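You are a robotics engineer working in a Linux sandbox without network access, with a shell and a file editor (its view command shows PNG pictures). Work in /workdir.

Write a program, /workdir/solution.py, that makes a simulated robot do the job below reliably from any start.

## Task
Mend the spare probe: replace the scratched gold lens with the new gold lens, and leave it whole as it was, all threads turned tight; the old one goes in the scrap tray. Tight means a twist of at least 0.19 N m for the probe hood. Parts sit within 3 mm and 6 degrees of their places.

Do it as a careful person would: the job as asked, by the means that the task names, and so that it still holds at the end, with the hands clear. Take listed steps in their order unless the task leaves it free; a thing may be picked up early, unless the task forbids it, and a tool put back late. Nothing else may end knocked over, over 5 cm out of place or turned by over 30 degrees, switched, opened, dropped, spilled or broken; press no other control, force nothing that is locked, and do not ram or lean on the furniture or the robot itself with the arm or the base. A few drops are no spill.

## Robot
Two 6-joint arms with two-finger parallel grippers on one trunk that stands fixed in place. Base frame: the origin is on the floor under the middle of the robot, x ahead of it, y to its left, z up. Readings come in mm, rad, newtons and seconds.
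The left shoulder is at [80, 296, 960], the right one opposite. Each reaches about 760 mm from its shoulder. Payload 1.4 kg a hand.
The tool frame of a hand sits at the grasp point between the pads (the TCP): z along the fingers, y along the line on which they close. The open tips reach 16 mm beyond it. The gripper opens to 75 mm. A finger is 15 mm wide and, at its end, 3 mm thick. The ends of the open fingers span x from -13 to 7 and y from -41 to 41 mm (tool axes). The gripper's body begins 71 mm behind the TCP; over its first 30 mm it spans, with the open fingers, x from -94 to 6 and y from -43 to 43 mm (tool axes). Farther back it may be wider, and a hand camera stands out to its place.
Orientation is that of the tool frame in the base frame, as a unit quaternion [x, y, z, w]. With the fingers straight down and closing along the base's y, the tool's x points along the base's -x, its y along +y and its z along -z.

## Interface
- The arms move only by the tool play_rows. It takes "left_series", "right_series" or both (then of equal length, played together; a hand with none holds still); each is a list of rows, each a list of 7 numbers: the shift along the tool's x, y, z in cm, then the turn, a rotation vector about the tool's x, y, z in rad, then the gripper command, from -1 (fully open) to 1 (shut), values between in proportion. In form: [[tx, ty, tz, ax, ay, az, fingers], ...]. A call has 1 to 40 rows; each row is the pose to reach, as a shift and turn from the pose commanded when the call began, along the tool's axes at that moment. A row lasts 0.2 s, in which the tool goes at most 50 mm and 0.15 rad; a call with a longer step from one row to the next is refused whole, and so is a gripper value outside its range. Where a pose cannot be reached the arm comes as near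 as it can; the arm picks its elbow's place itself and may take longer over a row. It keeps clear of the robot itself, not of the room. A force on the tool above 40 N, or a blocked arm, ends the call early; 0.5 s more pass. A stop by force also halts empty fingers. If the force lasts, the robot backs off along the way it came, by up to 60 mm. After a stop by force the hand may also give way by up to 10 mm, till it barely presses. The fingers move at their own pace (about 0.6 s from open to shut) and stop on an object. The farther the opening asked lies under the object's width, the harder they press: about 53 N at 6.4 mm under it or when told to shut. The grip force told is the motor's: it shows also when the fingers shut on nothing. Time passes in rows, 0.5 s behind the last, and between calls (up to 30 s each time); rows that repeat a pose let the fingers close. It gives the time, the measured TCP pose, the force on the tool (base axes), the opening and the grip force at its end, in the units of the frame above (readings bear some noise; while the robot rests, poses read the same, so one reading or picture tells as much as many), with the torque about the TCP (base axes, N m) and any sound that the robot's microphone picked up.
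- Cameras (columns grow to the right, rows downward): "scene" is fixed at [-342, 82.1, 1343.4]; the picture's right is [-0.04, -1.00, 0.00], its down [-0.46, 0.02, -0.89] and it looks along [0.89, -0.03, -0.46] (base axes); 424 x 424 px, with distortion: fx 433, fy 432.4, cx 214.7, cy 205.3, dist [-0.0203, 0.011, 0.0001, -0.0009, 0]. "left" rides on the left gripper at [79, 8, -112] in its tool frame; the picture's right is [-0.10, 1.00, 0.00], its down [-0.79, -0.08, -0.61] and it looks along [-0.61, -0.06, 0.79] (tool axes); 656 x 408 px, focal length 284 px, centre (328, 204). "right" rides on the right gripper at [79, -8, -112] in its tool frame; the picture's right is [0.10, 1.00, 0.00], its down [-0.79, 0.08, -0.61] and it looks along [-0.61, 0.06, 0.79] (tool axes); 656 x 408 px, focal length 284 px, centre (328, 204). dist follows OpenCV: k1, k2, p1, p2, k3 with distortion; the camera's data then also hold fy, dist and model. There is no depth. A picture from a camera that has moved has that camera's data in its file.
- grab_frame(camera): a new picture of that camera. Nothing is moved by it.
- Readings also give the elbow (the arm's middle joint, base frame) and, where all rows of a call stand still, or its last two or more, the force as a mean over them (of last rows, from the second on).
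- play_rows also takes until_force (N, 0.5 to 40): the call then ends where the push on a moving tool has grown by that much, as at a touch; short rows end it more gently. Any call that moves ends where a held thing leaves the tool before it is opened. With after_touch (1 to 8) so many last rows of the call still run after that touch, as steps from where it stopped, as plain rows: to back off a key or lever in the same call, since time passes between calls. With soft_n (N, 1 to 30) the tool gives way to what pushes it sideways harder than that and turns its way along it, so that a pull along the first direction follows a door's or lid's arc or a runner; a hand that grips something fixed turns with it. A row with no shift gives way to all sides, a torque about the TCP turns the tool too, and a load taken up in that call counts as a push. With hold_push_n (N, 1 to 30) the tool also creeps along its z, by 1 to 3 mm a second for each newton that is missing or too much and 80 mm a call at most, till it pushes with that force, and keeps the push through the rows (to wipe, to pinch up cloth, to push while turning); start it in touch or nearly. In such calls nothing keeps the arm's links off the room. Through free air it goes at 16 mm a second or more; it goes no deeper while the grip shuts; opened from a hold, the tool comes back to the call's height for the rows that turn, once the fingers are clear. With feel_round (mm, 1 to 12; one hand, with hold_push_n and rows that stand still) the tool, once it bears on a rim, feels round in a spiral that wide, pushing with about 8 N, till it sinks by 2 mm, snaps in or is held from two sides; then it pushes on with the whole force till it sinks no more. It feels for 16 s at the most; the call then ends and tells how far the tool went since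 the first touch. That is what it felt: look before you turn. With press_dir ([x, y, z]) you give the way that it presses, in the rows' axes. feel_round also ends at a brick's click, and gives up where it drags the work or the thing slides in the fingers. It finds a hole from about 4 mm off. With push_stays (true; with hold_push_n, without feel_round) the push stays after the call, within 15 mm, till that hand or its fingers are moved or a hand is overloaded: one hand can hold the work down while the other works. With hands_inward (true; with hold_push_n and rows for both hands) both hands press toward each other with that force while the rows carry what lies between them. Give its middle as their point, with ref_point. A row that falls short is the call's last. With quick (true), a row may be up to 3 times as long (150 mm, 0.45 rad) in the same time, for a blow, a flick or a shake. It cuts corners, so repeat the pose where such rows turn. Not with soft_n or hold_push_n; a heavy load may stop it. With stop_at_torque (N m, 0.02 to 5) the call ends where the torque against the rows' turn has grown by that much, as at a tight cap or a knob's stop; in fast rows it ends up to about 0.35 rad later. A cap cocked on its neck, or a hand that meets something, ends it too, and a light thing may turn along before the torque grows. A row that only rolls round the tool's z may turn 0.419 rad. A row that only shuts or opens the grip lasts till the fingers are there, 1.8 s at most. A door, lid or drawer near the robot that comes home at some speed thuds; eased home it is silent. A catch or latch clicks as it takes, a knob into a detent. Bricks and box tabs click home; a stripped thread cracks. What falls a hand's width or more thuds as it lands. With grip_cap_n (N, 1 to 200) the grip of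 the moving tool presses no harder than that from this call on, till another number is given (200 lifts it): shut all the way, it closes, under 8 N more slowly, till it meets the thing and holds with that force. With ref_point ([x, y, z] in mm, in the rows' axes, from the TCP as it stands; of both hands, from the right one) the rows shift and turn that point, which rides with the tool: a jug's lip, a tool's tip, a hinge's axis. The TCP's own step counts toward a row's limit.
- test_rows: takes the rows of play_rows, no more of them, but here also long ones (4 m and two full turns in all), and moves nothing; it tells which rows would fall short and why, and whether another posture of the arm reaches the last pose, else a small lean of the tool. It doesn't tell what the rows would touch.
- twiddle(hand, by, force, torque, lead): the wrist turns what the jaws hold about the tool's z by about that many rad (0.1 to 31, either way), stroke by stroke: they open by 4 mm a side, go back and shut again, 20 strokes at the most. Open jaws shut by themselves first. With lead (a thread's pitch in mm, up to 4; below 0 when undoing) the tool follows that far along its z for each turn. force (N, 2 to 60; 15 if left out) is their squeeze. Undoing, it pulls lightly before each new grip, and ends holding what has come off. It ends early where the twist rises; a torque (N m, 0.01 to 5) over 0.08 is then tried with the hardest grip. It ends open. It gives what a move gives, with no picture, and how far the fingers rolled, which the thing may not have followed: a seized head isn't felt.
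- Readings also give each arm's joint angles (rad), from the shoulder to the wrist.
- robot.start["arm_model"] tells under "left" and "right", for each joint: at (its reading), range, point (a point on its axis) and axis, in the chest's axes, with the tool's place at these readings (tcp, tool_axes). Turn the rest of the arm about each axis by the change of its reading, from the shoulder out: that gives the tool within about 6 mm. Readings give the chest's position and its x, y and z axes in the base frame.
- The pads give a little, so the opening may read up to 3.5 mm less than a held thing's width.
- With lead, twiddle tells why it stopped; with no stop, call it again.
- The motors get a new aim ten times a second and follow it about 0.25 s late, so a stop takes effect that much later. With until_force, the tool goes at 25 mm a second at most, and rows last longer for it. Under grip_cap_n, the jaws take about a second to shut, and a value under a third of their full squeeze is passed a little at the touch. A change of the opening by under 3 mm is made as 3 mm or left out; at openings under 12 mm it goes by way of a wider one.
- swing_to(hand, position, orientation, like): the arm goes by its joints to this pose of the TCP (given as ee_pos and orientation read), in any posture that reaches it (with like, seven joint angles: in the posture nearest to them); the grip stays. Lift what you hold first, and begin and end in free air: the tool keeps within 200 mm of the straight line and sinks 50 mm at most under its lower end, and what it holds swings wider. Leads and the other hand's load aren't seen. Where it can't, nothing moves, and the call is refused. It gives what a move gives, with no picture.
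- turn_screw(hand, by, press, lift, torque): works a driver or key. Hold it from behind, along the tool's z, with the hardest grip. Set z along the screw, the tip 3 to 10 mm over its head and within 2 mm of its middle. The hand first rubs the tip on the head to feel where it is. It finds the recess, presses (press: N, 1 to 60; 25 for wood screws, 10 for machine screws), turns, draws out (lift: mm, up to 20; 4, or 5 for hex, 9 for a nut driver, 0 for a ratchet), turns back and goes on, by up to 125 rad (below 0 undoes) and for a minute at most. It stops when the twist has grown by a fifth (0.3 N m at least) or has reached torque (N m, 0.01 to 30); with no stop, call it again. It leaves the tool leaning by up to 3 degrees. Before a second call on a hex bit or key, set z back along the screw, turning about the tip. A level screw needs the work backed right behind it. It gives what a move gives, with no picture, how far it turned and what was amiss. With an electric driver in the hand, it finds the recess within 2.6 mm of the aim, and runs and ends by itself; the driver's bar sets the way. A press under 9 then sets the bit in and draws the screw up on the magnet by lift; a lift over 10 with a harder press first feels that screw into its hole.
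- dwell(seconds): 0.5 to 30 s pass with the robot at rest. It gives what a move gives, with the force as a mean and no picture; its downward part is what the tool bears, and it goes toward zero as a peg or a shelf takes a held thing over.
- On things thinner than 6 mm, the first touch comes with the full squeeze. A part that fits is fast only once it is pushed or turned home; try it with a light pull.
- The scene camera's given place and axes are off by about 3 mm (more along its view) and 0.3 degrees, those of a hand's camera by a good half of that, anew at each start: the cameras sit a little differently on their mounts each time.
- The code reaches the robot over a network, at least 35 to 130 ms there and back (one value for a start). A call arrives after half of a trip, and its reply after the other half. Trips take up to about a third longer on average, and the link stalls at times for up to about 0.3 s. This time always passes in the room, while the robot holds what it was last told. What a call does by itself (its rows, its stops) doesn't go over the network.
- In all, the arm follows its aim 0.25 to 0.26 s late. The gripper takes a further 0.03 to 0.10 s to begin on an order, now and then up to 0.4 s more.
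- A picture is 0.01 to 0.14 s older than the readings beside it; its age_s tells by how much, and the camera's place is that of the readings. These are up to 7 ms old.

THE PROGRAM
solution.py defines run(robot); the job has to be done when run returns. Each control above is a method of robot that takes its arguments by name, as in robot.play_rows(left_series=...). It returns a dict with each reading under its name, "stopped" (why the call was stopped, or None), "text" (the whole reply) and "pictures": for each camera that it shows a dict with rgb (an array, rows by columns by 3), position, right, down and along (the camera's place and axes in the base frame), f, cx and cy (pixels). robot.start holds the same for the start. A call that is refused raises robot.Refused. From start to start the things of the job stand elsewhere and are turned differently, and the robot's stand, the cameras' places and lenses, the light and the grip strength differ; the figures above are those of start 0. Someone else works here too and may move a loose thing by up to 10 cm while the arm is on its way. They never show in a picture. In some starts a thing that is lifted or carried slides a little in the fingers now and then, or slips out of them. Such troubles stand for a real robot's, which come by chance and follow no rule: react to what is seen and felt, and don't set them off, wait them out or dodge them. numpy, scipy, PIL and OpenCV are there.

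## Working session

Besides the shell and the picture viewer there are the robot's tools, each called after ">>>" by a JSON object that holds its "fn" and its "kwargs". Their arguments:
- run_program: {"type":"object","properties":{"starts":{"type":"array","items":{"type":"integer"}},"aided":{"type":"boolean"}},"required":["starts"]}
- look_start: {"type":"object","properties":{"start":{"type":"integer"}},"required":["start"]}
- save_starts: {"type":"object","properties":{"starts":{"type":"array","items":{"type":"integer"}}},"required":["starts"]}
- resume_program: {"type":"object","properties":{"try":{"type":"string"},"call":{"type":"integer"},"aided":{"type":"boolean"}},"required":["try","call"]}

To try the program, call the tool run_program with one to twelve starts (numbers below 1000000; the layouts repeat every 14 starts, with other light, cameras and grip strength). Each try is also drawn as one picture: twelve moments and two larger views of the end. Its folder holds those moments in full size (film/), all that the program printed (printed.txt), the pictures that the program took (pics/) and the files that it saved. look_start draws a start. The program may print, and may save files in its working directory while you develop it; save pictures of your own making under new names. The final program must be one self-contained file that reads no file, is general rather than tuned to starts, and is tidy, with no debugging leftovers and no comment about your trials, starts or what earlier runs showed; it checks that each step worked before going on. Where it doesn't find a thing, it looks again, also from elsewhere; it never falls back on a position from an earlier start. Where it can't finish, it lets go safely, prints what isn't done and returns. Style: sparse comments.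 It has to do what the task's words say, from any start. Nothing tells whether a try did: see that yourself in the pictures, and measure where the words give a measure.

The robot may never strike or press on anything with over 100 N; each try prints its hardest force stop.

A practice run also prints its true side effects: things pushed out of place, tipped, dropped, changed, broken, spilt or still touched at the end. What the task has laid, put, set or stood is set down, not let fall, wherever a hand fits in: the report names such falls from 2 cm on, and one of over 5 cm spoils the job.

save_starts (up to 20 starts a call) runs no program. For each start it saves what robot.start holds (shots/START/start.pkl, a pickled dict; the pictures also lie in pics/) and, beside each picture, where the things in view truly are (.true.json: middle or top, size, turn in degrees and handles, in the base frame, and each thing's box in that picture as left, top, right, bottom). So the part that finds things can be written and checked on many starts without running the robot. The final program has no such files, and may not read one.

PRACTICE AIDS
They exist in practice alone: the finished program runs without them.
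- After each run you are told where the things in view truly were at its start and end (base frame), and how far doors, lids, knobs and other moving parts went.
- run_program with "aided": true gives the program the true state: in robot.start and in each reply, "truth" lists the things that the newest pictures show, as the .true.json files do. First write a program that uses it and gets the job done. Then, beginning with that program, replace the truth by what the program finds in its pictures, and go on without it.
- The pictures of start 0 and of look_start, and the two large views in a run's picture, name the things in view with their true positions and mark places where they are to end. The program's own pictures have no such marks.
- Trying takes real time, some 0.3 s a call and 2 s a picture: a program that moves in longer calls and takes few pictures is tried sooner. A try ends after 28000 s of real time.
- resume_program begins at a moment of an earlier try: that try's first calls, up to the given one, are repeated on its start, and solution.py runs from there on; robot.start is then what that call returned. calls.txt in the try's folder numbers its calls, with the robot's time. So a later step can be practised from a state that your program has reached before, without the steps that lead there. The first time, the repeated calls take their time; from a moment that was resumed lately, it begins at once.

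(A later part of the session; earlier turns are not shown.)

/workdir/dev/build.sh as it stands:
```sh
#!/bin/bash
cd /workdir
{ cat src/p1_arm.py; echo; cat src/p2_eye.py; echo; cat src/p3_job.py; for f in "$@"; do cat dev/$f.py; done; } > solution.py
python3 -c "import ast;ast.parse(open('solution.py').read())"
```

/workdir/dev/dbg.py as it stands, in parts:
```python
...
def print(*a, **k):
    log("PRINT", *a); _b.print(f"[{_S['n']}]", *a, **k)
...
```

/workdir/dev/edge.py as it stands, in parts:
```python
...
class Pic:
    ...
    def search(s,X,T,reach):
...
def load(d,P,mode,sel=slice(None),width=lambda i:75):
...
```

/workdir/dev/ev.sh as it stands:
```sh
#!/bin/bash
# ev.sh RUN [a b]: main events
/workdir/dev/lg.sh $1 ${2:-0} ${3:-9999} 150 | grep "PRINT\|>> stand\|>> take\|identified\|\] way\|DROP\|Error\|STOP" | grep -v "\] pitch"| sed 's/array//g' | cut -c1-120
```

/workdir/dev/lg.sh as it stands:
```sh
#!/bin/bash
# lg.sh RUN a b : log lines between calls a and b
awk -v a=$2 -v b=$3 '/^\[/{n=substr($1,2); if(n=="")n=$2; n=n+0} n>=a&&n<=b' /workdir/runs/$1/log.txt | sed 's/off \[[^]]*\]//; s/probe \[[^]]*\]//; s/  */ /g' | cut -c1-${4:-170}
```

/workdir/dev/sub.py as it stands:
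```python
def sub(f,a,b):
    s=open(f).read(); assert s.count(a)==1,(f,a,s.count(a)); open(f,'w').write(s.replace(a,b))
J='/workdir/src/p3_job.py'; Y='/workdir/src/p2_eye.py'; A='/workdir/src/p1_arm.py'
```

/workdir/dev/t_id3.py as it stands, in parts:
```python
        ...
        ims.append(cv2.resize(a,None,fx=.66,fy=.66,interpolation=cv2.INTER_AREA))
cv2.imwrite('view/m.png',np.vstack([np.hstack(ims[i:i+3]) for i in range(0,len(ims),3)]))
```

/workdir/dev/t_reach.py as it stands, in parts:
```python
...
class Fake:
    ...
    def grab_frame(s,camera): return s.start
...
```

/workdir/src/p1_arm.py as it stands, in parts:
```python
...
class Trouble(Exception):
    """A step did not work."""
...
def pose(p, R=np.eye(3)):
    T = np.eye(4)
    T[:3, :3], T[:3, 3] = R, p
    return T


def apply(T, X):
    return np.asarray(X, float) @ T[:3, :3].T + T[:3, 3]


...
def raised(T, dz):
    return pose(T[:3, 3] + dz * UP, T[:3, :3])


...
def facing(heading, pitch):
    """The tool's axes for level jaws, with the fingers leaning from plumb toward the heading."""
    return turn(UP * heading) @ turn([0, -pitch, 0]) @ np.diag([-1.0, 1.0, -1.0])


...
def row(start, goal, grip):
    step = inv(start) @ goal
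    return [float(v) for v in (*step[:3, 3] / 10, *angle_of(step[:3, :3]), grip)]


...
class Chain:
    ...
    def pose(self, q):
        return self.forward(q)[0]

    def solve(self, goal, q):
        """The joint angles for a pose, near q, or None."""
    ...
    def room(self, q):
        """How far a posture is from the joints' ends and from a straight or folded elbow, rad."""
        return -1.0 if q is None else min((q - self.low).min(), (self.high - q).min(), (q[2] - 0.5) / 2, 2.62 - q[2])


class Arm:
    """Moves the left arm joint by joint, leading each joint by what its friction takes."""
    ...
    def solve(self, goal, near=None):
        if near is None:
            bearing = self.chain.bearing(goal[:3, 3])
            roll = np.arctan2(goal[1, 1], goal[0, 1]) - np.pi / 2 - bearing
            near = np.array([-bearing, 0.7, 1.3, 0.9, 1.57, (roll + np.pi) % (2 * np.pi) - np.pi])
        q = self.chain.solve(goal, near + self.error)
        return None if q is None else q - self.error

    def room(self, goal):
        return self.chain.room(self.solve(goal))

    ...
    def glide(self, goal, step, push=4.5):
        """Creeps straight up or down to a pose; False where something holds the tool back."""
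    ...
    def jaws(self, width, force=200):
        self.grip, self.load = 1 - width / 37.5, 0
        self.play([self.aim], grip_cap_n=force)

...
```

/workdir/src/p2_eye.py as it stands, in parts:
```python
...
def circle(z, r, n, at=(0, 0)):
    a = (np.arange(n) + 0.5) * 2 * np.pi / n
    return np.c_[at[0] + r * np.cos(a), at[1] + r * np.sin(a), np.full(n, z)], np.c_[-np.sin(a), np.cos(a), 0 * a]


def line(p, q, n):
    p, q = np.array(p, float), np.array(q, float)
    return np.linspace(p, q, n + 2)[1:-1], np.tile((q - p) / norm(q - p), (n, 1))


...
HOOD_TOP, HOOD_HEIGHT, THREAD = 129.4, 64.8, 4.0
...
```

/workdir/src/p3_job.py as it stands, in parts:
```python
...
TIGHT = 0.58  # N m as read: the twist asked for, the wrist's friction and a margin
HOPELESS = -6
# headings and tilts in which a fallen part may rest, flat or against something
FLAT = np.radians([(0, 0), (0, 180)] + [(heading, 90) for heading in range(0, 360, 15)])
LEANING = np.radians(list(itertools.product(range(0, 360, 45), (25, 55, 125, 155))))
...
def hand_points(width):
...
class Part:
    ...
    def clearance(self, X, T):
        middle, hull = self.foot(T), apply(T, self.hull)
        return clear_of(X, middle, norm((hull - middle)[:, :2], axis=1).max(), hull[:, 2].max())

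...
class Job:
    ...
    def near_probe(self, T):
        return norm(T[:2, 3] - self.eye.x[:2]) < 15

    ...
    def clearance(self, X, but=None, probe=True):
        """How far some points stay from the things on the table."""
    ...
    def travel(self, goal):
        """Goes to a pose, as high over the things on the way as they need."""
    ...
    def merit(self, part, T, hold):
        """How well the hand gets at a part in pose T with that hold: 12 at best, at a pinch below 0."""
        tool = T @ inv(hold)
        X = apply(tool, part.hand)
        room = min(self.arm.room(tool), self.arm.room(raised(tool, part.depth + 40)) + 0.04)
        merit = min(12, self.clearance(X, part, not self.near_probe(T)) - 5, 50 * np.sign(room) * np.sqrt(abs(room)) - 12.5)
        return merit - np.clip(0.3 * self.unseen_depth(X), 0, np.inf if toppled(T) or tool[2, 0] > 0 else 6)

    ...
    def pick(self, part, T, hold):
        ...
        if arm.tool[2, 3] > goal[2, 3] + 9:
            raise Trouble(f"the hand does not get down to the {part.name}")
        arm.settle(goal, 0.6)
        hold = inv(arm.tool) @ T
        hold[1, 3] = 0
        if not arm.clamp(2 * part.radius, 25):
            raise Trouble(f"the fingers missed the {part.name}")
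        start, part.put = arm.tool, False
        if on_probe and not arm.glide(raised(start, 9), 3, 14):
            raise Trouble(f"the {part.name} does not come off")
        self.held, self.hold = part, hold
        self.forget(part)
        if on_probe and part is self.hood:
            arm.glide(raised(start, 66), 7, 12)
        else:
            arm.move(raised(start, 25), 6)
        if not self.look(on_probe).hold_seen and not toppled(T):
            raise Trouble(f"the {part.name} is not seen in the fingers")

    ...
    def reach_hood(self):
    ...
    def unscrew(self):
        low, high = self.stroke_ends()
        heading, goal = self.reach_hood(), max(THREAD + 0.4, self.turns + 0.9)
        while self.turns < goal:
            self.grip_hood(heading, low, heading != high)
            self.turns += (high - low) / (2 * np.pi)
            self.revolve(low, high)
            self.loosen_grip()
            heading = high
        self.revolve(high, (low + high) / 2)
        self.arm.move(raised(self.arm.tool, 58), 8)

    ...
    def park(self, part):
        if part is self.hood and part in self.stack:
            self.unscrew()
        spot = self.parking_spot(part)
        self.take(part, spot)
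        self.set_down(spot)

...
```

```bash
cd /workdir; grep -n "STOP" runs/023_start8/log.txt | head -5 | cut -c1-600; dev/ev.sh 023_start8 | head -40; cat dev/collect.py | head -40; ls runs | tail -20
```

```text
67:[ 141  327.8] STOP play_rows None | t: 327.8 left_ee_pos: [235.1, 119.7, 831.4] left_orientation: [0.865, 0.493, 0.066, -0.06] left_ft_force: [-1.4, 3.2, -0.4] left_ft_torque: [-0.08, 0.01, -0.04] left_gripper_width: 70.8 left_grasp_force: 0.0 left_joint angles: [1.04, 0.279, 0.0, 2.182, 0.799, 1.703, -1.056] left_elbow: [107.0, 220.0, 1213.9] left hand out of reach, approached as far as the arm can: row 5 (row 5: the arm would meet the robot's body; s
70:[ 143  328.7] STOP play_rows None | t: 328.7 left_ee_pos: [235.6, 120.0, 831.7] left_orientation: [0.865, 0.494, 0.068, -0.061] left_ft_force: [-0.8, 3.5, -0.1] left_ft_torque: [-0.07, 0.0, -0.03] left_gripper_width: 70.8 left_grasp_force: 0.0 left_joint angles: [1.04, 0.281, 0.0, 2.182, 0.801, 1.707, -1.054] left_elbow: [107.0, 220.0, 1213.9] left hand out of reach, approached as far as the arm can: row 1 (row 1: the arm would meet the robot's body; s
71:[ 144  329.4] STOP play_rows None | t: 329.4 left_ee_pos: [235.6, 119.9, 831.8] left_orientation: [0.865, 0.494, 0.068, -0.061] left_ft_force: [-1.4, 3.9, -0.2] left_ft_torque: [-0.08, 0.07, -0.05] left_gripper_width: 70.8 left_grasp_force: 0.1 left_joint angles: [1.04, 0.281, 0.0, 2.182, 0.801, 1.707, -1.054] left_elbow: [107.0, 220.0, 1213.9] left hand out of reach, approached as far as the arm can: row 1 (row 1: the arm would meet the robot's body; 
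72:[ 145  330.2] STOP play_rows None | t: 330.2 left_ee_pos: [235.6, 119.8, 831.8] left_orientation: [0.865, 0.494, 0.068, -0.061] left_ft_force: [-0.1, 3.1, -0.1] left_ft_torque: [-0.09, 0.0, -0.03] left_gripper_width: 70.8 left_grasp_force: 0.1 left_joint angles: [1.04, 0.281, 0.0, 2.18, 0.801, 1.709, -1.054] left_elbow: [107.0, 220.0, 1213.9] left hand out of reach, approached as far as the arm can: row 1 (row 1: the arm would meet the robot's body; sh
73:[ 146  331.1] STOP play_rows None | t: 331.1 left_ee_pos: [235.6, 119.7, 831.9] left_orientation: [0.865, 0.494, 0.068, -0.061] left_ft_force: [-1.4, 2.9, -0.9] left_ft_torque: [-0.07, 0.01, -0.05] left_gripper_width: 70.8 left_grasp_force: 0.1 left_joint angles: [1.04, 0.281, 0.0, 2.18, 0.801, 1.709, -1.054] left_elbow: [107.0, 220.0, 1213.9] left hand out of reach, approached as far as the arm can: row 1 (row 1: the arm would meet the robot's body; s
[ 82 221.3] >> take hood [336. 40. 740.]
[ 119 280.4] DROP hood [383.3 18.4 740. ]
[ 121 283.5] PRINT Mishap: DEV drop.
[ 132 303.2] identified hood [279.5 -42.3 740. ] None
[ 139 317.4] identified hood [244.8 115.7 740. ] (([217.5, 92.9, 762.5]), ([-0.7, -0.7, 0. ]))
[ 139 317.4] >> stand_up hood
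[ 139 317.4] way True 12.0 11.01 [492. 196. 740.] 52.0
[ 141 327.8] STOP play_rows None | t: 327.8 left_ee_pos: [235.1, 119.7, 831.4] left_orientation: [0.865, 0.493, 0.066, -
[ 143 328.7] STOP play_rows None | t: 328.7 left_ee_pos: [235.6, 120.0, 831.7] left_orientation: [0.865, 0.494, 0.068, -
[ 144 329.4] STOP play_rows None | t: 329.4 left_ee_pos: [235.6, 119.9, 831.8] left_orientation: [0.865, 0.494, 0.068, -
[ 145 330.2] STOP play_rows None | t: 330.2 left_ee_pos: [235.6, 119.8, 831.8] left_orientation: [0.865, 0.494, 0.068, -
[ 146 331.1] STOP play_rows None | t: 331.1 left_ee_pos: [235.6, 119.7, 831.9] left_orientation: [0.865, 0.494, 0.068, -
[ 147 331.9] STOP play_rows None | t: 331.9 left_ee_pos: [235.6, 119.6, 831.9] left_orientation: [0.865, 0.494, 0.068, -
[ 148 332.7] STOP play_rows None | t: 332.7 left_ee_pos: [235.7, 119.5, 831.9] left_orientation: [0.865, 0.494, 0.068, -
[ 149 333.5] STOP play_rows None | t: 333.5 left_ee_pos: [235.7, 119.4, 831.9] left_orientation: [0.865, 0.494, 0.068, -
[ 150 334.3] STOP play_rows None | t: 334.3 left_ee_pos: [235.7, 119.3, 832.0] left_orientation: [0.865, 0.494, 0.068, -
[ 151 335.1] STOP play_rows None | t: 335.1 left_ee_pos: [236.0, 119.2, 831.8] left_orientation: [0.865, 0.494, 0.068, -
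[ 153 336.0] STOP play_rows None | t: 336.0 left_ee_pos: [236.0, 119.1, 831.8] left_orientation: [0.865, 0.494, 0.068, -
[ 154 336.8] STOP play_rows None | t: 336.8 left_ee_pos: [236.0, 119.1, 831.9] left_orientation: [0.865, 0.494, 0.068, -
[ 155 336.8] PRINT Mishap: the hand does not get down to the hood.
[ 166 356.1] identified hood [242.2 120.2 740. ] (([217.4, 92.6, 762.6]), ([-0.7, -0.7, 0. ]))
[ 166 356.1] >> stand_up hood
[ 166 356.1] way True 12.0 11.01 [492. 196. 740.] 52.0
[ 168 366.1] STOP play_rows None | t: 366.1 left_ee_pos: [234.8, 124.1, 836.1] left_orientation: [0.862, 0.494, 0.088, -
[ 170 367.0] STOP play_rows None | t: 367.0 left_ee_pos: [235.8, 125.2, 836.8] left_orientation: [0.861, 0.494, 0.093, -
[ 171 367.8] STOP play_rows None | t: 367.8 left_ee_pos: [235.8, 125.1, 836.8] left_orientation: [0.861, 0.494, 0.093, -
[ 172 368.6] STOP play_rows None | t: 368.6 left_ee_pos: [235.9, 125.0, 836.8] left_orientation: [0.861, 0.494, 0.093, -
[ 173 369.4] STOP play_rows None | t: 369.4 left_ee_pos: [235.9, 124.9, 836.8] left_orientation: [0.861, 0.494, 0.093, -
[ 174 370.2] STOP play_rows None | t: 370.2 left_ee_pos: [235.9, 124.8, 836.9] left_orientation: [0.861, 0.494, 0.093, -
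[ 175 371.0] STOP play_rows None | t: 371.0 left_ee_pos: [235.9, 124.7, 836.9] left_orientation: [0.861, 0.494, 0.093, -
[ 176 371.8] STOP play_rows None | t: 371.8 left_ee_pos: [235.8, 124.6, 836.8] left_orientation: [0.861, 0.494, 0.093, -
[ 177 372.6] STOP play_rows None | t: 372.6 left_ee_pos: [235.8, 124.6, 836.9] left_orientation: [0.861, 0.494, 0.094, -
[ 178 373.4] STOP play_rows None | t: 373.4 left_ee_pos: [235.8, 124.5, 836.9] left_orientation: [0.861, 0.494, 0.094, -
[ 180 374.4] STOP play_rows None | t: 374.4 left_ee_pos: [235.9, 124.4, 836.9] left_orientation: [0.861, 0.494, 0.094, -
[ 181 375.1] STOP play_rows None | t: 375.1 left_ee_pos: [235.9, 124.3, 836.9] left_orientation: [0.861, 0.494, 0.094, -
[ 182 375.1] PRINT Mishap: the hand does not get down to the hood.
[ 193 394.6] identified hood [242.7 119.3 740. ] (([217.4, 92.9, 762.4]), ([-0.7, -0.7, 0. ]))
[ 193 394.6] >> stand_up hood
[ 193 394.6] way True 12.0 11.01 [492. 196. 740.] 52.0
[ 195 404.6] STOP play_rows None | t: 404.6 left_ee_pos: [234.3, 125.6, 835.9] left_orientation: [0.867, 0.486, 0.089, -


# ======================= DEV: drops every part on purpose and records close views
import copy as _cp
NAMES = {"hood": "probe hood", "red ring": "red stop ring", "blue ring": "blue lens", "scratched lens": "scratched gold lens", "new lens": "gold lens"}
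def _work(self):
    self.move_right_arm_aside(); self.survey()
    rng = np.random.default_rng(int(abs(self.eye.x[0] * 1000 + self.eye.x[1] * 77)))
    off = self.eye.x[:2] - truth("probe hood")["centre"][:2]
    edge = cv2.distanceTransform(cv2.morphologyEx(self.table, cv2.MORPH_CLOSE, np.ones((35, 35))), cv2.DIST_L2, 5) * CELL
    data = []
    self.unscrew()
    for part in self.stack[::-1] + [self.new]:
        try:
            self.take(part, self.on_probe(20) if part in self.stack else part.foot(part.at))
            for _ in range(2000):
                f = self.on_probe(0) + np.r_[rng.uniform(-130, 130, 2), 0]
                tilt = rng.uniform(35, 54) if rng.random() < 0.6 else rng.uniform(0, 25)
                T = raised(part.resting(f, self.arm.chain.bearing(f) + rng.uniform(-1.9, 1.9), np.radians(tilt)), rng.uniform(30, 110))
                cell = tuple(np.round((f[:2] - MAP_CORNER) / CELL).astype(int))
                X = apply(self.carrying(T), part.hand)
                if edge[cell] > 80 and self.clearance(np.vstack([X, apply(T, part.hull)])) > 20 and self.unseen_depth(X) < -10 and self.merit(part, T, self.hold) > 2: break
            else: log("no place"); break
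            self.travel(self.carrying(T))
            log("DROP", part.name, f, tilt, T[2, 3] - TABLE)
            self.arm.jaws(2 * part.radius + 20); self.robot.dwell(seconds=3); self.held = None
            self.let_go()
            far = []
            for view in itertools.chain([self.look()], itertools.islice(self.look_around(), 3)):
                far.append(view); t = truth(NAMES[part.name])
                if t and len(far) > 1: break
            if not t or t["centre"][2] < 740: log("gone"); continue
            foot = np.r_[t["centre"][:2] + off, TABLE]
            views = list(self.close_looks(foot))
            strip = lambda v: {k: (np.clip(x, 0, 255).astype(np.float16) if k == "rgb" else x) for k, x in v.__dict__.items() if k != "fits"}
            data.append(dict(part=part.name, truth=t, off=off, drop=(f, tilt, T[2, 3] - TABLE), far=[strip(v) for v in far], views=[strip(v) for v in views], x=self.eye.x.copy(), table=self.table.copy(),
                             tray=self.tray, stack=[p.name for p in self.stack], loose={p.name: p.at for p in self.loose()}))
            _b.print(part.name, round(tilt), round(T[2, 3] - TABLE), "->", t["tilt"], "moved", round(norm(foot - f)), len(views))
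            part.at = part.resting(foot)
        except Trouble as e:
020_start7
020_start8
020_start9
021_start0
021_start10
021_start12
021_start4
021_start8
022_start0
022_start12
022_start3
022_start8
023_start0
023_start3
023_start6
023_start8
023_start9
024_start6
025_start6
026_start6
```

```bash
cd /workdir; cat > dev/trunk.py <<'EOF'


def run(robot):
    import pickle
    arm = Arm(robot)
    out = []
    rng = np.random.default_rng(1)
    start = arm.reading
    X = hand_points(70)
    while len(out) < 260:
        p = np.array([rng.uniform(180, 330), rng.uniform(-120, 330), rng.uniform(750, 830)])
        R = facing(rng.uniform(-np.pi, np.pi), np.radians(rng.choice([14, 28, 42, -12, -38])))
        goal = pose(p, R)
        if arm.room(goal) < 0.02 or apply(goal, X)[:, 0].min() > 200: continue
        q = arm.solve(goal)
        rows = [row(start, arm.chain.pose(x), -1) for x in np.linspace(arm.q, q, 9)[1:]]
        try: text = robot.test_rows(left_series=rows)["text"]
        except robot.Refused as e: text = "REF " + str(e)
        out.append((goal, q, text))
    pickle.dump(out, open("trunk.pkl", "wb"))
    print(out[0][2][-300:])
EOF
dev/build.sh trunk
```

```text
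(no output)
```

>>> {"fn": "run_program", "kwargs": {"starts": [8], "aided": true}}

```text
start 8: the program ran to its end; ended at 23 s after 260 calls; force stops 0; side effects: none; picture: runs/027_start8/film.png
truly, at the start (base frame, mm): gold lens middle [498.0, 64.0, 750.0], turned -98.0 degrees; red stop ring middle [407.0, 124.0, 849.0], turned -45.0 degrees; probe hood middle [407.0, 124.0, 837.0], turned -45.0 degrees; scrap tray top [384.0, -74.0, 743.0], turned -79.0 degrees; scrap tray middle [384.0, -74.0, 752.0], turned -79.0 degrees; optical flat case middle [166.0, 350.0, 749.0], turned -47.0 degrees; leaflet middle [571.0, 369.0, 873.0], turned -47.0 degrees
truly, at the end (base frame, mm): gold lens middle [498.0, 64.0, 750.0], turned -98.0 degrees; red stop ring middle [407.0, 124.0, 849.0], turned -45.0 degrees; probe hood middle [407.0, 124.0, 837.0], turned -45.0 degrees; scrap tray top [384.0, -74.0, 743.0], turned -79.0 degrees; scrap tray middle [384.0, -74.0, 752.0], turned -79.0 degrees; optical flat case middle [166.0, 350.0, 749.0], turned -47.0 degrees; leaflet middle [571.0, 369.0, 873.0], turned -47.0 degrees
every row is in reach
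```

```bash
cd /workdir; cat > /tmp/a.py <<'EOF'
import pickle,re,sys,numpy as np
exec(open('/workdir/solution.py').read())
out=pickle.load(open('runs/027_start8/trunk.pkl','rb'))
import collections
print(collections.Counter(re.sub(r'[\d.]+','#',t)[:160] for _,_,t in out).most_common(6))
X=hand_points(70)
rows=[]
for g,q,t in out:
    bad='row 8' in t and 'body' in t
    P=apply(g,X)
    rows.append((bad,P))
print(sum(b for b,_ in rows))
# fit vertical cylinder about (cx,0) radius, or box
best=[]
for cx in range(-120,61,10):
  for hy in range(0,161,20):
    for top in (850,900,950,1000,1100):
      d=[]
      for b,P in rows:
        r=np.hypot(P[:,0]-cx,np.maximum(np.abs(P[:,1])-hy,0)); d.append(np.where(P[:,2]<top,r,999).min())
      d=np.array(d);B=np.array([b for b,_ in rows])
      thr=d[B].max(); best.append(((d[~B]<=thr).sum(),cx,hy,top,thr))
print(sorted(best)[:10])
EOF
python3 /tmp/a.py
```

```text
[('every row is in reach', 134), ("left hand would fall short: row # (row #: the arm would meet the robot's body; short by # mm and # rad; no clear posture reaches the last pose from here; it doe", 57), ("left hand would fall short: row #, # (row #: the arm would meet the robot's body; short by # mm and # rad; no clear posture reaches the last pose from here)", 25), ("left hand would fall short: row # (row #: the arm would meet the robot's body; short by # mm and # rad; no clear posture reaches the last pose from here)", 14), ("left hand would fall short: row #, #, # (row #: the arm would meet the robot's body; short by # mm and # rad; no clear posture reaches the last pose from here)", 9), ('left hand would fall short: row # (row #: the arm would meet the other arm; short by # mm and # rad; no clear posture reaches the last pose from here; it does w', 8)]
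72
[(np.int64(124), -120, 160, 850, np.float64(325.8361973286285)), (np.int64(127), -110, 160, 850, np.float64(317.2392687794306)), (np.int64(128), -100, 160, 850, np.float64(308.7268692903724)), (np.int64(130), -90, 160, 850, np.float64(300.30618706240733)), (np.int64(132), -80, 160, 850, np.float64(291.985157420867)), (np.int64(134), -70, 160, 850, np.float64(283.77254680503427)), (np.int64(135), -120, 140, 850, np.float64(336.36027938974405)), (np.int64(135), -60, 160, 850, np.float64(275.6780449842574)), (np.int64(137), -110, 140, 850, np.float64(328.0392716082536)), (np.int64(137), -50, 160, 850, np.float64(267.71236552028955))]
```

```bash
cd /workdir; cat > /tmp/a.py <<'EOF'
import pickle,re,sys,numpy as np
exec(open('/workdir/solution.py').read())
out=pickle.load(open('runs/027_start8/trunk.pkl','rb'))
X=hand_points(70)
rows=[]
for g,q,t in out:
    m=re.search(r'short: row ([\d, ]+)',t)
    last= m and '8' in m.group(1)
    if last and 'body' not in t: continue
    rows.append((bool(last),apply(g,X)))
B=np.array([b for b,_ in rows]); print(len(B),B.sum())
best=[]
for cx in range(-120,101,20):
  for hy in range(0,201,20):
    for top in (850,900,950,1000,1100):
      d=np.array([np.where(P[:,2]<top,np.hypot(np.maximum(P[:,0]-cx,0),np.maximum(np.abs(P[:,1])-hy,0)),999).min() for b,P in rows])
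      thr=d[B].max(); best.append((int((d[~B]<=thr).sum()),cx,hy,top,round(thr)))
print(sorted(best)[:12])
import matplotlib; 
EOF
python3 /tmp/a.py 2>&1 | grep -v matplotlib
```

```text
246 112
[(61, -120, 200, 850, 314), (61, -100, 200, 850, 294), (61, -80, 200, 850, 274), (61, -60, 200, 850, 254), (63, -120, 180, 850, 316), (63, -40, 200, 850, 237), (65, -100, 180, 850, 299), (68, -20, 200, 850, 220), (69, -80, 180, 850, 281), (72, -60, 180, 850, 264), (73, -120, 160, 850, 326), (74, 0, 200, 850, 204)]
Traceback (most recent call last):
  File "/tmp/a.py", line 19, in <module>
```

```bash
cd /workdir; cat > /tmp/a.py <<'EOF'
import pickle,re,sys,numpy as np
exec(open('/workdir/solution.py').read())
np.set_printoptions(precision=2,suppress=True,linewidth=200)
out=pickle.load(open('runs/027_start8/trunk.pkl','rb'))
X=hand_points(70)
im=np.full((700,1800,3),255,np.uint8)
L=[]
for g,q,t in out:
    m=re.search(r'short: row ([\d, ]+)',t)
    last= bool(m and '8' in m.group(1))
    if last and 'body' not in t: continue
    P=apply(g,X)
    for k,p in enumerate((g[:3,3],P[P[:,0].argmin()],apply(g,[-44,0,-240]))):
        cv2.circle(im,(int(k*600+400-p[1]),int(600-1.5*p[0])),4,(0,0,255) if last else (0,160,0),-1)
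    L.append((last,g[:3,3],P[P[:,0].argmin()],q))
for k in range(3):
  for x in range(0,400,50): cv2.line(im,(k*600,int(600-1.5*x)),(k*600+580,int(600-1.5*x)),(200,200,200)); cv2.putText(im,str(x),(k*600,int(600-1.5*x)),0,.5,(0,0,0))
  for y in range(-100,400,100): cv2.line(im,(k*600+400-y,0),(k*600+400-y,650),(200,200,200)); cv2.putText(im,str(y),(k*600+400-y,670),0,.5,(0,0,0))
cv2.imwrite('view/m.png',im)
for l in sorted([l for l in L if l[0]],key=lambda l:-l[2][0])[:15]: print(l[1:])
EOF
python3 /tmp/a.py 2>&1
```

```text
(array([224.48,  31.91, 785.01]), array([158.52,  35.39, 847.35]), array([ 1.02,  0.38,  2.2 ,  0.32,  1.51, -0.24]))
(array([184.96, -60.73, 791.98]), array([151.71, -35.31, 782.28]), array([0.87, 0.78, 1.81, 0.67, 0.92, 1.38]))
(array([229.16, 117.52, 775.45]), array([149.78, -28.4 , 820.02]), array([ 1.12,  0.88,  1.76,  1.08,  1.91, -0.46]))
(array([230.65, -99.75, 812.66]), array([ 149.59,   39.12, 1050.18]), array([ 1.13,  0.43,  2.17, -0.18,  1.45, -0.14]))
(array([182.76, -75.13, 791.92]), array([148.69, -50.83, 782.22]), array([0.9 , 0.79, 1.8 , 0.63, 0.91, 1.46]))
(array([209.48,  31.65, 820.3 ]), array([148.1 ,  20.52, 886.31]), array([ 1.15,  0.63,  1.71,  1.  ,  1.64, -0.35]))
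(array([277.43, 194.75, 775.81]), array([147.89, 159.83, 883.42]), array([ 0.78,  0.26,  2.55,  0.32,  1.78, -1.62]))
(array([219.61,  31.35, 788.81]), array([144.61,   0.95, 891.22]), array([ 0.93,  0.29,  2.35,  0.2 ,  1.18, -0.89]))
(array([292.54, -60.71, 779.74]), array([143.31, -11.53, 849.65]), array([1.05, 0.62, 1.88, 0.23, 1.85, 0.56]))
(array([206.06, -29.37, 786.3 ]), array([143.17,  18.85, 830.66]), array([ 1.05,  0.33,  2.47, -0.33,  1.24, -0.39]))
(array([208.59, -16.14, 751.85]), array([142.28,  30.25, 854.25]), array([ 1.02,  0.68,  1.89,  0.72,  1.1 , -1.89]))
(array([196.46, -28.54, 772.7 ]), array([142.12, -59.18, 838.72]), array([1.18, 0.91, 1.41, 1.03, 1.57, 0.01]))
(array([202.97, 279.21, 775.26]), array([141.61, 315.44, 831.58]), array([-0.67,  0.52,  2.59,  0.49,  1.08,  0.76]))
(array([210.52,  -1.96, 810.03]), array([ 137.95,  141.53, 1047.55]), array([ 1.03,  0.16,  2.57, -0.29,  1.34, -0.27]))
(array([195.93,  43.3 , 764.49]), array([137.82,  76.88, 876.43]), array([ 0.81,  0.49,  2.25,  0.5 ,  0.84, -1.71]))
```

View /workdir/view/m.png

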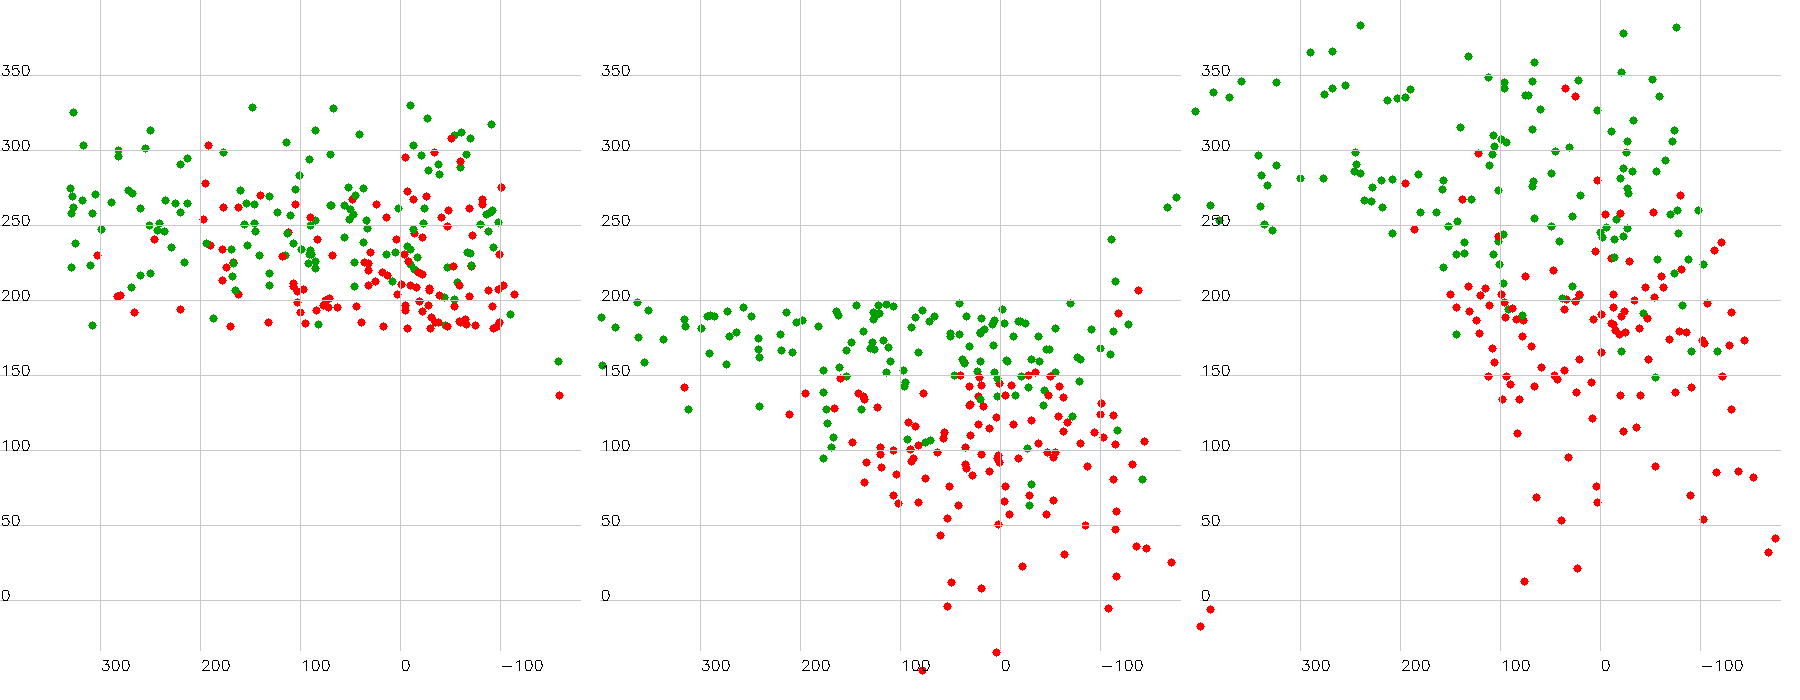

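```bash
cd /workdir; cp -r src src_ctx5; cat > /tmp/p.py <<'EOF'
exec(open('/workdir/dev/sub.py').read())
sub(J,"HOPELESS = -6\n","HOPELESS = -6\nTRUNK_FRONT = 145\n")
sub(J,"""        merit = min(12, self.clearance(X, part, not self.near_probe(T)) - 5, 50 * np.sign(room) * np.sqrt(abs(room)) - 12.5)
""","""        free = min(self.clearance(X, part, not self.near_probe(T)) - 5, X[:, 0].min() - TRUNK_FRONT)
        merit = min(12, free, 50 * np.sign(room) * np.sqrt(abs(room)) - 12.5)
""")
sub(J,"""        if on_probe and not arm.glide(raised(start, 9), 3, 14):
            raise""","""        if on_probe and not arm.glide(raised(start, 9), 3, 14):
            if part is self.hood:
                self.turns = THREAD - 0.5
            raise""")
sub(J,"""        heading, goal = self.reach_hood(), max(THREAD + 0.4, self.turns + 0.9)
        while self.turns < goal:""","""        heading = self.reach_hood()
        while self.turns < THREAD + 0.4:""")
sub(J,"""        if part is self.hood and part in self.stack:
            self.unscrew()""","""        if part is self.hood and part in self.stack and self.turns < THREAD:
            self.unscrew()""")
EOF
python3 /tmp/p.py; cat > dev/hooddrop.py <<'EOF'


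# ======================= DEV: the hood falls on the probe once while lifted and once while put back
_lu = Job.line_up
_done = set()
def _line(self, above, heading, within, aside=0):
    _lu(self, above, heading, within, aside)
    if self.held is self.hood and "in" not in _done and above > 50:
        _done.add("in")
        h = 20 + (int(self.eye.x[0] * 100) % 3) * 19
        _lu(self, h, heading, within, aside)
        log("DROP hood at", h); self.arm.jaws(66); self.robot.dwell(seconds=1.5)
        raise Trouble("DEV drop")
Job.line_up = _line
_gl = Arm.glide
def _glide(self, goal, step, push=4.5):
    job = _S["job"]
    if job.held is job.hood and step == 7 and "out" not in _done:
        _done.add("out")
        _gl(self, raised(goal, -25), step, push)
        log("DROP hood out"); self.jaws(66); self.robot.dwell(seconds=1.5)
        raise Trouble("DEV drop")
    return _gl(self, goal, step, push)
Arm.glide = _glide
EOF
dev/build.sh dbg hooddrop
```

```text
(no output)
```

>>> {"fn": "run_program", "kwargs": {"starts": [99,108,109], "aided": true}}

```text
start 99: the program ran to its end; ended at 1198 s after 684 calls; force stops 0; side effects: none; picture: runs/028_start99/film.png
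truly, at the start (base frame, mm): gold lens middle [518.0, -39.0, 750.0], turned 105.0 degrees; red stop ring middle [513.0, 159.0, 849.0], turned -45.0 degrees; probe hood middle [513.0, 159.0, 837.0], turned -45.0 degrees; scrap tray top [654.0, 88.0, 743.0], turned -45.0 degrees; brown mailer right back ear middle [170.0, 525.0, 741.0], turned to 0.0 degrees (shut 90.0, open 0.0); brown mailer right lid wing middle [221.0, 592.0, 741.0], turned to 0.0 degrees (shut 90.0, open 0.0); brown mailer right wall top middle [141.0, 439.0, 741.0], turned to 0.0 degrees (shut 90.0, open 0.0); brown mailer right inner wall middle [164.0, 416.0, 741.0], turned to 0.0 degrees (shut 90.0, open 0.0); brown mailer right outer wall middle [118.0, 461.0, 741.0], turned to -0.0 degrees (shut 90.0, open 0.0); optical flat case middle [272.0, 385.0, 749.0], turned -47.0 degrees; brown mailer back wall middle [94.0, 603.0, 741.0], turned to -0.0 degrees (shut 90.0, open 0.0); brown mailer lid middle [152.0, 661.0, 741.0], turned to -0.0 degrees (shut 90.0, open 0.0); sphere case middle [202.0, 315.0, 752.0], turned -47.0 degrees; brown mailer middle [35.0, 544.0, 741.0], turned -45.0 degrees; brown mailer tuck flap middle [207.0, 716.0, 741.0], turned to -0.0 degrees (shut 90.0, open 0.0); brown mailer front wall middle [-23.0, 486.0, 741.0], turned to 0.0 degrees (shut 90.0, open 0.0)
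truly, at the end (base frame, mm): red stop ring middle [513.0, 159.0, 849.0], turned -45.0 degrees; probe hood middle [513.0, 159.0, 837.0], turned 131.0 degrees; scratched gold lens middle [646.0, 91.0, 754.0], turned -78.0 degrees; scrap tray top [654.0, 88.0, 743.0], turned -45.0 degrees; optical flat case middle [272.0, 385.0, 749.0], turned -47.0 degrees; sphere case middle [202.0, 315.0, 752.0], turned -47.0 degrees; brown mailer right inner wall middle [164.0, 416.0, 741.0], turned to 0.0 degrees (shut 90.0, open 0.0); brown mailer right outer wall middle [118.0, 461.0, 741.0], turned to -0.0 degrees (shut 90.0, open 0.0); leaflet middle [710.0, 318.0, 873.0], turned -35.0 degrees; brown mailer right back ear middle [170.0, 525.0, 741.0], turned to 0.0 degrees (shut 90.0, open 0.0); scrap tray middle [654.0, 88.0, 752.0], turned -45.0 degrees
truly, parts that move: brown mailer right back ear turns from 90 (shut) to 0 (open) degrees: 0 at the start, 0 to 0 on the way, 0 at the end; brown mailer right lid wing turns from 90 (shut) to 0 (open) degrees: 0 at the start, 0 to 0 on the way, 0 at the end; brown mailer right wall top turns from 90 (shut) to 0 (open) degrees: 0 at the start, 0 to 0 on the way, 0 at the end; brown mailer right inner wall turns from 90 (shut) to 0 (open) degrees: 0 at the start, 0 to 0 on the way, 0 at the end; brown mailer right outer wall turns from 90 (shut) to 0 (open) degrees: -0 at the start, -0 to -0 on the way, -0 at the end; brown mailer back wall turns from 90 (shut) to 0 (open) degrees: -0 at the start, -0 to -0 on the way, -0 at the end; brown mailer lid turns from 90 (shut) to 0 (open) degrees: -0 at the start, -0 to -0 on the way, -0 at the end; brown mailer tuck flap turns from 90 (shut) to 0 (open) degrees: -0 at the start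, -0 to -0 on the way, -0 at the end
[138] Mishap: DEV drop.
[562] Mishap: DEV drop.

start 108: the program ran to its end; ended at 1146 s after 668 calls; force stops 0; side effects: none; picture: runs/028_start108/film.png
truly, at the start (base frame, mm): gold lens middle [383.0, 70.0, 750.0], turned -92.0 degrees; red stop ring middle [477.0, 124.0, 849.0], turned -45.0 degrees; probe hood middle [477.0, 124.0, 837.0], turned -45.0 degrees; scrap tray top [569.0, 61.0, 743.0], turned -113.0 degrees; sphere case middle [166.0, 279.0, 752.0], turned -47.0 degrees; optical flat case middle [237.0, 350.0, 749.0], turned -47.0 degrees; scrap tray middle [569.0, 61.0, 752.0], turned -113.0 degrees; brown mailer right inner wall middle [128.0, 381.0, 741.0], turned to 0.0 degrees (shut 90.0, open 0.0); leaflet middle [632.0, 331.0, 873.0], turned -56.0 degrees
truly, at the end (base frame, mm): red stop ring middle [478.0, 124.0, 849.0], turned -44.0 degrees; probe hood middle [477.0, 124.0, 837.0], turned 125.0 degrees; scratched gold lens middle [557.0, 64.0, 754.0], turned -48.0 degrees; scrap tray top [569.0, 61.0, 743.0], turned -113.0 degrees; optical flat case middle [237.0, 350.0, 749.0], turned -47.0 degrees; leaflet middle [632.0, 331.0, 873.0], turned -56.0 degrees; sphere case middle [166.0, 279.0, 752.0], turned -47.0 degrees; brown mailer right inner wall middle [128.0, 381.0, 741.0], turned to 0.0 degrees (shut 90.0, open 0.0); scrap tray middle [569.0, 61.0, 752.0], turned -113.0 degrees
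truly, parts that move: brown mailer right inner wall turns from 90 (shut) to 0 (open) degrees: 0 at the start, 0 to 0 on the way, 0 at the end; brown mailer right back ear turns from 90 (shut) to 0 (open) degrees: 0 at the start, 0 to 0 on the way, 0 at the end; brown mailer right outer wall turns from 90 (shut) to 0 (open) degrees: -0 at the start, -0 to -0 on the way, -0 at the end; brown mailer right lid wing turns from 90 (shut) to 0 (open) degrees: 0 at the start, 0 to 0 on the way, 0 at the end; brown mailer back wall turns from 90 (shut) to 0 (open) degrees: -0 at the start, -0 to -0 on the way, -0 at the end; brown mailer lid turns from 90 (shut) to 0 (open) degrees: -0 at the start, -0 to -0 on the way, -0 at the end; brown mailer tuck flap turns from 90 (shut) to 0 (open) degrees: -0 at the start, -0 to -0 on the way, -0 at the end
[124] Mishap: DEV drop.
[377] Mishap: the blue ring is not where it was.
[532] Mishap: DEV drop.

start 109: the program ran to its end; ended at 1038 s after 606 calls; force stops 0; side effects: none; picture: runs/028_start109/film.png
truly, at the start (base frame, mm): gold lens middle [497.0, 185.0, 750.0], turned -5.0 degrees; red stop ring middle [407.0, 124.0, 849.0], turned -45.0 degrees; probe hood middle [407.0, 124.0, 837.0], turned -45.0 degrees; scrap tray top [513.0, 72.0, 743.0], turned 128.0 degrees; leaflet middle [548.0, 364.0, 873.0], turned -37.0 degrees; scrap tray middle [513.0, 72.0, 752.0], turned 128.0 degrees; brown mailer right inner wall middle [58.0, 381.0, 741.0], turned to 0.0 degrees (shut 90.0, open 0.0)
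truly, at the end (base frame, mm): red stop ring middle [407.0, 123.0, 849.0], turned -42.0 degrees; probe hood middle [407.0, 124.0, 837.0], turned 137.0 degrees; scratched gold lens middle [515.0, 73.0, 754.0], turned 15.0 degrees; scrap tray top [514.0, 72.0, 743.0], turned 128.0 degrees; leaflet middle [548.0, 364.0, 873.0], turned -37.0 degrees; optical flat case middle [166.0, 350.0, 749.0], turned -47.0 degrees; scrap tray middle [514.0, 72.0, 752.0], turned 128.0 degrees; brown mailer right inner wall middle [58.0, 381.0, 741.0], turned to 0.0 degrees (shut 90.0, open 0.0)
truly, parts that move: brown mailer right inner wall turns from 90 (shut) to 0 (open) degrees: 0 at the start, 0 to 0 on the way, 0 at the end; brown mailer right back ear turns from 90 (shut) to 0 (open) degrees: 0 at the start, 0 to 0 on the way, 0 at the end; brown mailer right lid wing turns from 90 (shut) to 0 (open) degrees: 0 at the start, 0 to 0 on the way, 0 at the end; brown mailer right outer wall turns from 90 (shut) to 0 (open) degrees: -0 at the start, -0 to -0 on the way, -0 at the end; brown mailer right front ear turns from 90 (shut) to 0 (open) degrees: -0 at the start, -0 to -0 on the way, -0 at the end
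[118] Mishap: DEV drop.
[488] Mishap: DEV drop.
```

```bash
cd /workdir; cat > dev/build.sh <<'EOF'
#!/bin/bash
cd /workdir
{ cat src/p1_arm.py; echo; echo; cat src/p2_eye.py; echo; cat src/p3_job.py; for f in "$@"; do cat dev/$f.py; done; } > solution.py
[ "$1" = dbg ] || sed -i '/^ *log(/d' solution.py
python3 -c "import ast;ast.parse(open('solution.py').read())"
EOF
for s in 99 108 109; do dev/lg.sh 028_start$s 0 9999 130 | grep "screw\b" | tail -3;  dev/lg.sh 028_start$s 0 9999 130 | grep "check_probe\|down "| tail -9; grep "T gold lens\|T blue lens" runs/028_start$s/log.txt | tail -3; done; python3 -m pyflakes --version
```

```text
[ 676 1184.9] screw -0.05 0.97 0.46 42.2
[ 677 1186.1] screw -0.05 0.95 0.4 42.2
[ 678 1187.3] screw -0.06 0.92 0.64 42.2
[ 180 371.7] >> set_down [420. 112. 740.]
[ 227 443.7] >> set_down [432. 244. 740.]
[ 266 503.7] >> set_down [480. 40. 740.]
[ 312 572.8] >> set_down [659.4 98.9 743. ]
[ 391 690.8] check_probe new lens 0 0.72 [ 0.4 -0.1 -0.4] [-0.4 0.7] 0.71
[ 457 786.9] check_probe blue ring 0 0.81 [ 1.1 -0.2 -1.3] [-0.5 -2.1] 0.74
[ 529 894.0] check_probe red ring 0 0.78 [ 1. -0.1 -1.1] [ 0. -0.4] 0.59
[ 566 947.7] check_probe hood 0 0.9 [ 1.1 -0.4 -0.9] [ 0.3 -0.1] None
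[ 682 1192.3] down 0.83 [ 0.2 0.2 -0.3] [-0.2 0.3]
        T blue lens: [511.0, 159.0, 844.0] z[833.0, 855.0] tilt 1 yaw -45.0
        T blue lens: [513.0, 159.0, 834.0] z[824.0, 845.0] tilt 0 yaw -45.0
        T blue lens: [513.0, 160.0, 834.0] z[824.0, 845.0] tilt 0 yaw -45.0
[ 659 1132.0] screw -0.05 0.81 0.43 42.2
[ 660 1133.1] screw -0.06 0.78 0.58 42.2
[ 661 1134.3] screw -0.06 0.76 0.65 42.2
[ 372 635.3] check_probe new lens 0 0.92 [-0.4 0.3 0.6] [-0.2 -0.5] 0.73
[ 381 647.8] check_probe blue ring 0 0.3 [ 0.3 -0.5 -0.5] [-2.7 -1.5] 0.0
[ 381 647.8] check_probe blue ring 6.0 0.25 [-0.9 0.9 -5.2] [-3.2 -1.8] 0.0
[ 384 652.5] check_probe blue ring 0 0.0 [ -2. 1.8 -11.9] [0.5 0.1] 0.0
[ 384 652.5] check_probe blue ring 6.0 0.36 [-1.5 -0.4 0. ] [ 1.2 -0.3] 0.0
[ 435 735.8] check_probe blue ring 0 0.8 [ 0.3 -0. -0.4] [-0.2 -1.2] 0.76
[ 490 813.8] check_probe red ring 0 0.85 [ 1. -0.4 -0.9] [ 0.8 -0.5] 0.65
[ 536 876.9] check_probe hood 0 0.93 [ 0.3 -0.2 -1.8] [ 0.2 -0.2] None
[ 665 1138.9] down 0.92 [-0.2 -0.1 0.3] [-0.1 -0. ]
        T blue lens: [477.0, 124.0, 834.0] z[824.0, 845.0] tilt 0 yaw -48.0
        T blue lens: [478.0, 124.0, 834.0] z[824.0, 845.0] tilt 0 yaw -49.0 
        T gold lens: [478.0, 124.0, 819.0] z[809.0, 830.0] tilt 0 yaw -78.0
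[ 598 1025.2] screw -0.01 1.01 0.3 42.4
[ 599 1026.3] screw -0.02 0.98 0.42 42.4
[ 600 1027.5] screw -0.02 0.96 0.62 42.4
[ 150 312.0] >> set_down [312. 52. 740.]
[ 189 367.4] >> set_down [348. 256. 740.]
[ 231 428.0] >> set_down [384. -20. 740.]
[ 274 489.5] >> set_down [506.3 71.1 743. ]
[ 350 599.3] check_probe new lens 0 0.82 [-0.2 0.1 0.3] [-0.3 -0.3] 0.75
[ 392 657.5] check_probe blue ring 0 0.75 [ 0.2 -0.2 -0.2] [-0. -1.5] 0.76
[ 455 746.5] check_probe red ring 0 0.88 [ 0.8 -0.8 -1. ] [ 0.5 -0.1] 0.61
[ 492 796.7] check_probe hood 0 0.89 [1.3 0.5 0.8] [-0.1 0. ] None
[ 604 1032.1] down 0.92 [ 0.1 0.2 -0.2] [-0.2 0.2]
        T gold lens: [406.0, 124.0, 819.0] z[809.0, 830.0] tilt 0 yaw -3.0
        T blue lens: [407.0, 123.0, 834.0] z[824.0, 845.0] tilt 0 yaw -44.0 
        T gold lens: [407.0, 123.0, 819.0] z[809.0, 830.0] tilt 0 yaw -3.0
python3.13: No module named pyflakes
```

View /workdir/runs/028_start109/film.png

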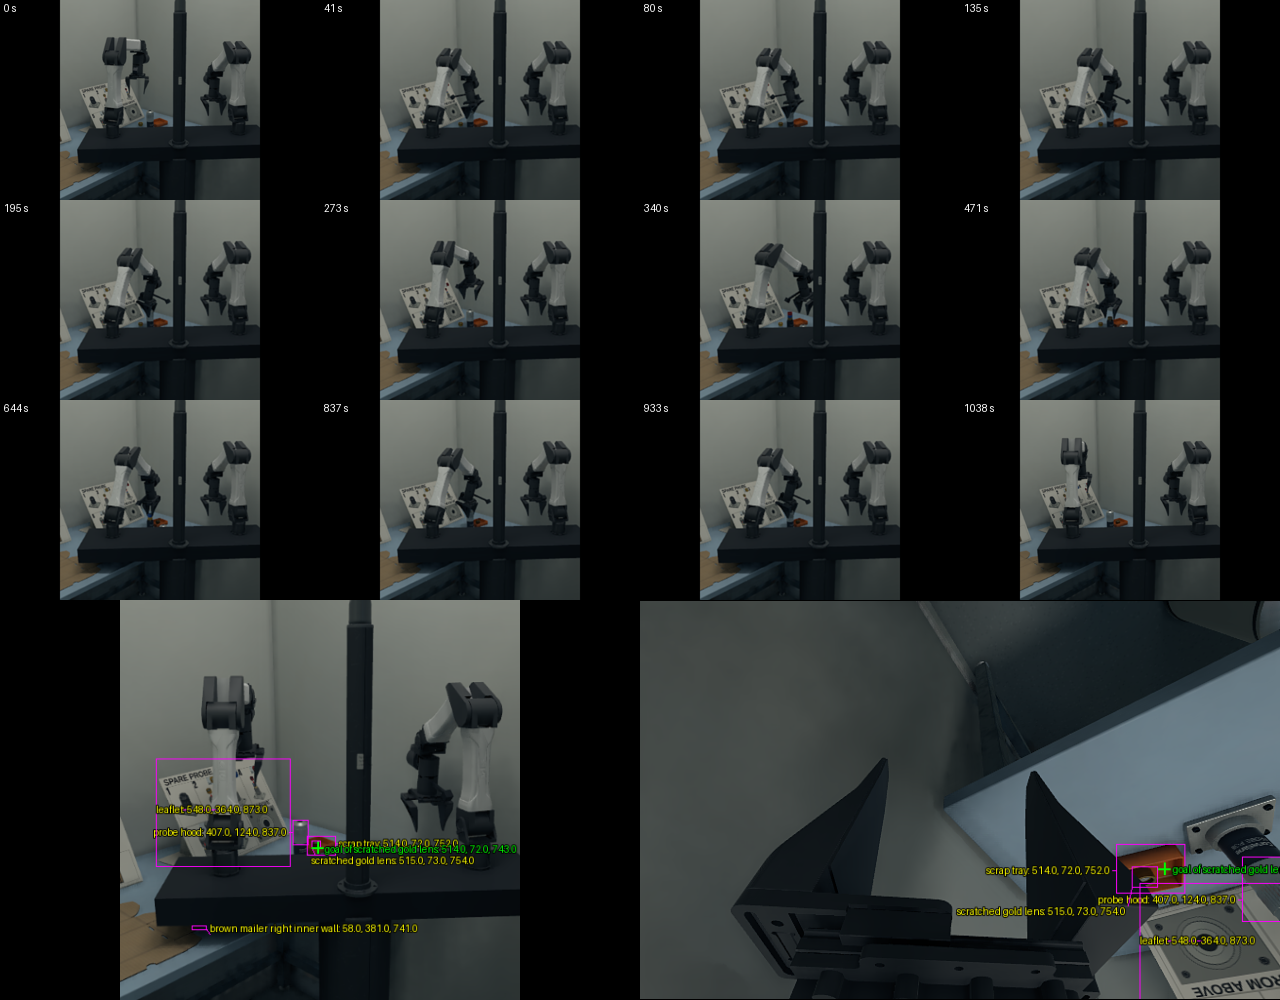

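```bash
cd /workdir; cat > dev/leaf.py <<'EOF'


def run(robot):
    job = Job(robot)
    arm = job.arm
    arm.jaws(75)
    k = 0
    for p, h, pitch in (([400, 240, 1000], 45, 75), ([430, 250, 960], 45, 85), ([470, 210, 960], 45, 85), ([380, 300, 960], 45, 85)):
        goal = pose(p, facing(np.radians(h), np.radians(pitch)))
        if arm.room(goal) < -0.1: print("no", p); continue
        job.travel(goal)
        robot.grab_frame(camera="left")
EOF
dev/build.sh leaf
```

```text
(no output)
```

>>> {"fn": "run_program", "kwargs": {"starts": [109], "aided": true}}

```text
start 109: the program ran to its end; ended at 13 s after 9 calls; force stops 0; side effects: none; picture: runs/029_start109/film.png
truly, at the start (base frame, mm): gold lens middle [497.0, 185.0, 750.0], turned -5.0 degrees; red stop ring middle [407.0, 124.0, 849.0], turned -45.0 degrees; probe hood middle [407.0, 124.0, 837.0], turned -45.0 degrees; scrap tray top [513.0, 72.0, 743.0], turned 128.0 degrees; leaflet middle [548.0, 364.0, 873.0], turned -37.0 degrees; scrap tray middle [513.0, 72.0, 752.0], turned 128.0 degrees; brown mailer right inner wall middle [58.0, 381.0, 741.0], turned to 0.0 degrees (shut 90.0, open 0.0)
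truly, at the end (base frame, mm): gold lens middle [497.0, 185.0, 750.0], turned -5.0 degrees; probe hood middle [407.0, 124.0, 837.0], turned -45.0 degrees; scrap tray top [513.0, 72.0, 743.0], turned 128.0 degrees; leaflet middle [548.0, 364.0, 873.0], turned -37.0 degrees; scrap tray middle [513.0, 72.0, 752.0], turned 128.0 degrees; brown mailer right inner wall middle [58.0, 381.0, 741.0], turned to 0.0 degrees (shut 90.0, open 0.0); brown mailer right lid wing middle [115.0, 556.0, 741.0], turned to 0.0 degrees (shut 90.0, open 0.0); brown mailer right back ear middle [64.0, 490.0, 741.0], turned to 0.0 degrees (shut 90.0, open 0.0)
truly, parts that move: brown mailer right inner wall turns from 90 (shut) to 0 (open) degrees: 0 at the start, 0 to 0 on the way, 0 at the end; brown mailer right lid wing turns from 90 (shut) to 0 (open) degrees: 0 at the start, 0 to 0 on the way, 0 at the end; brown mailer right back ear turns from 90 (shut) to 0 (open) degrees: 0 at the start, 0 to 0 on the way, 0 at the end
```

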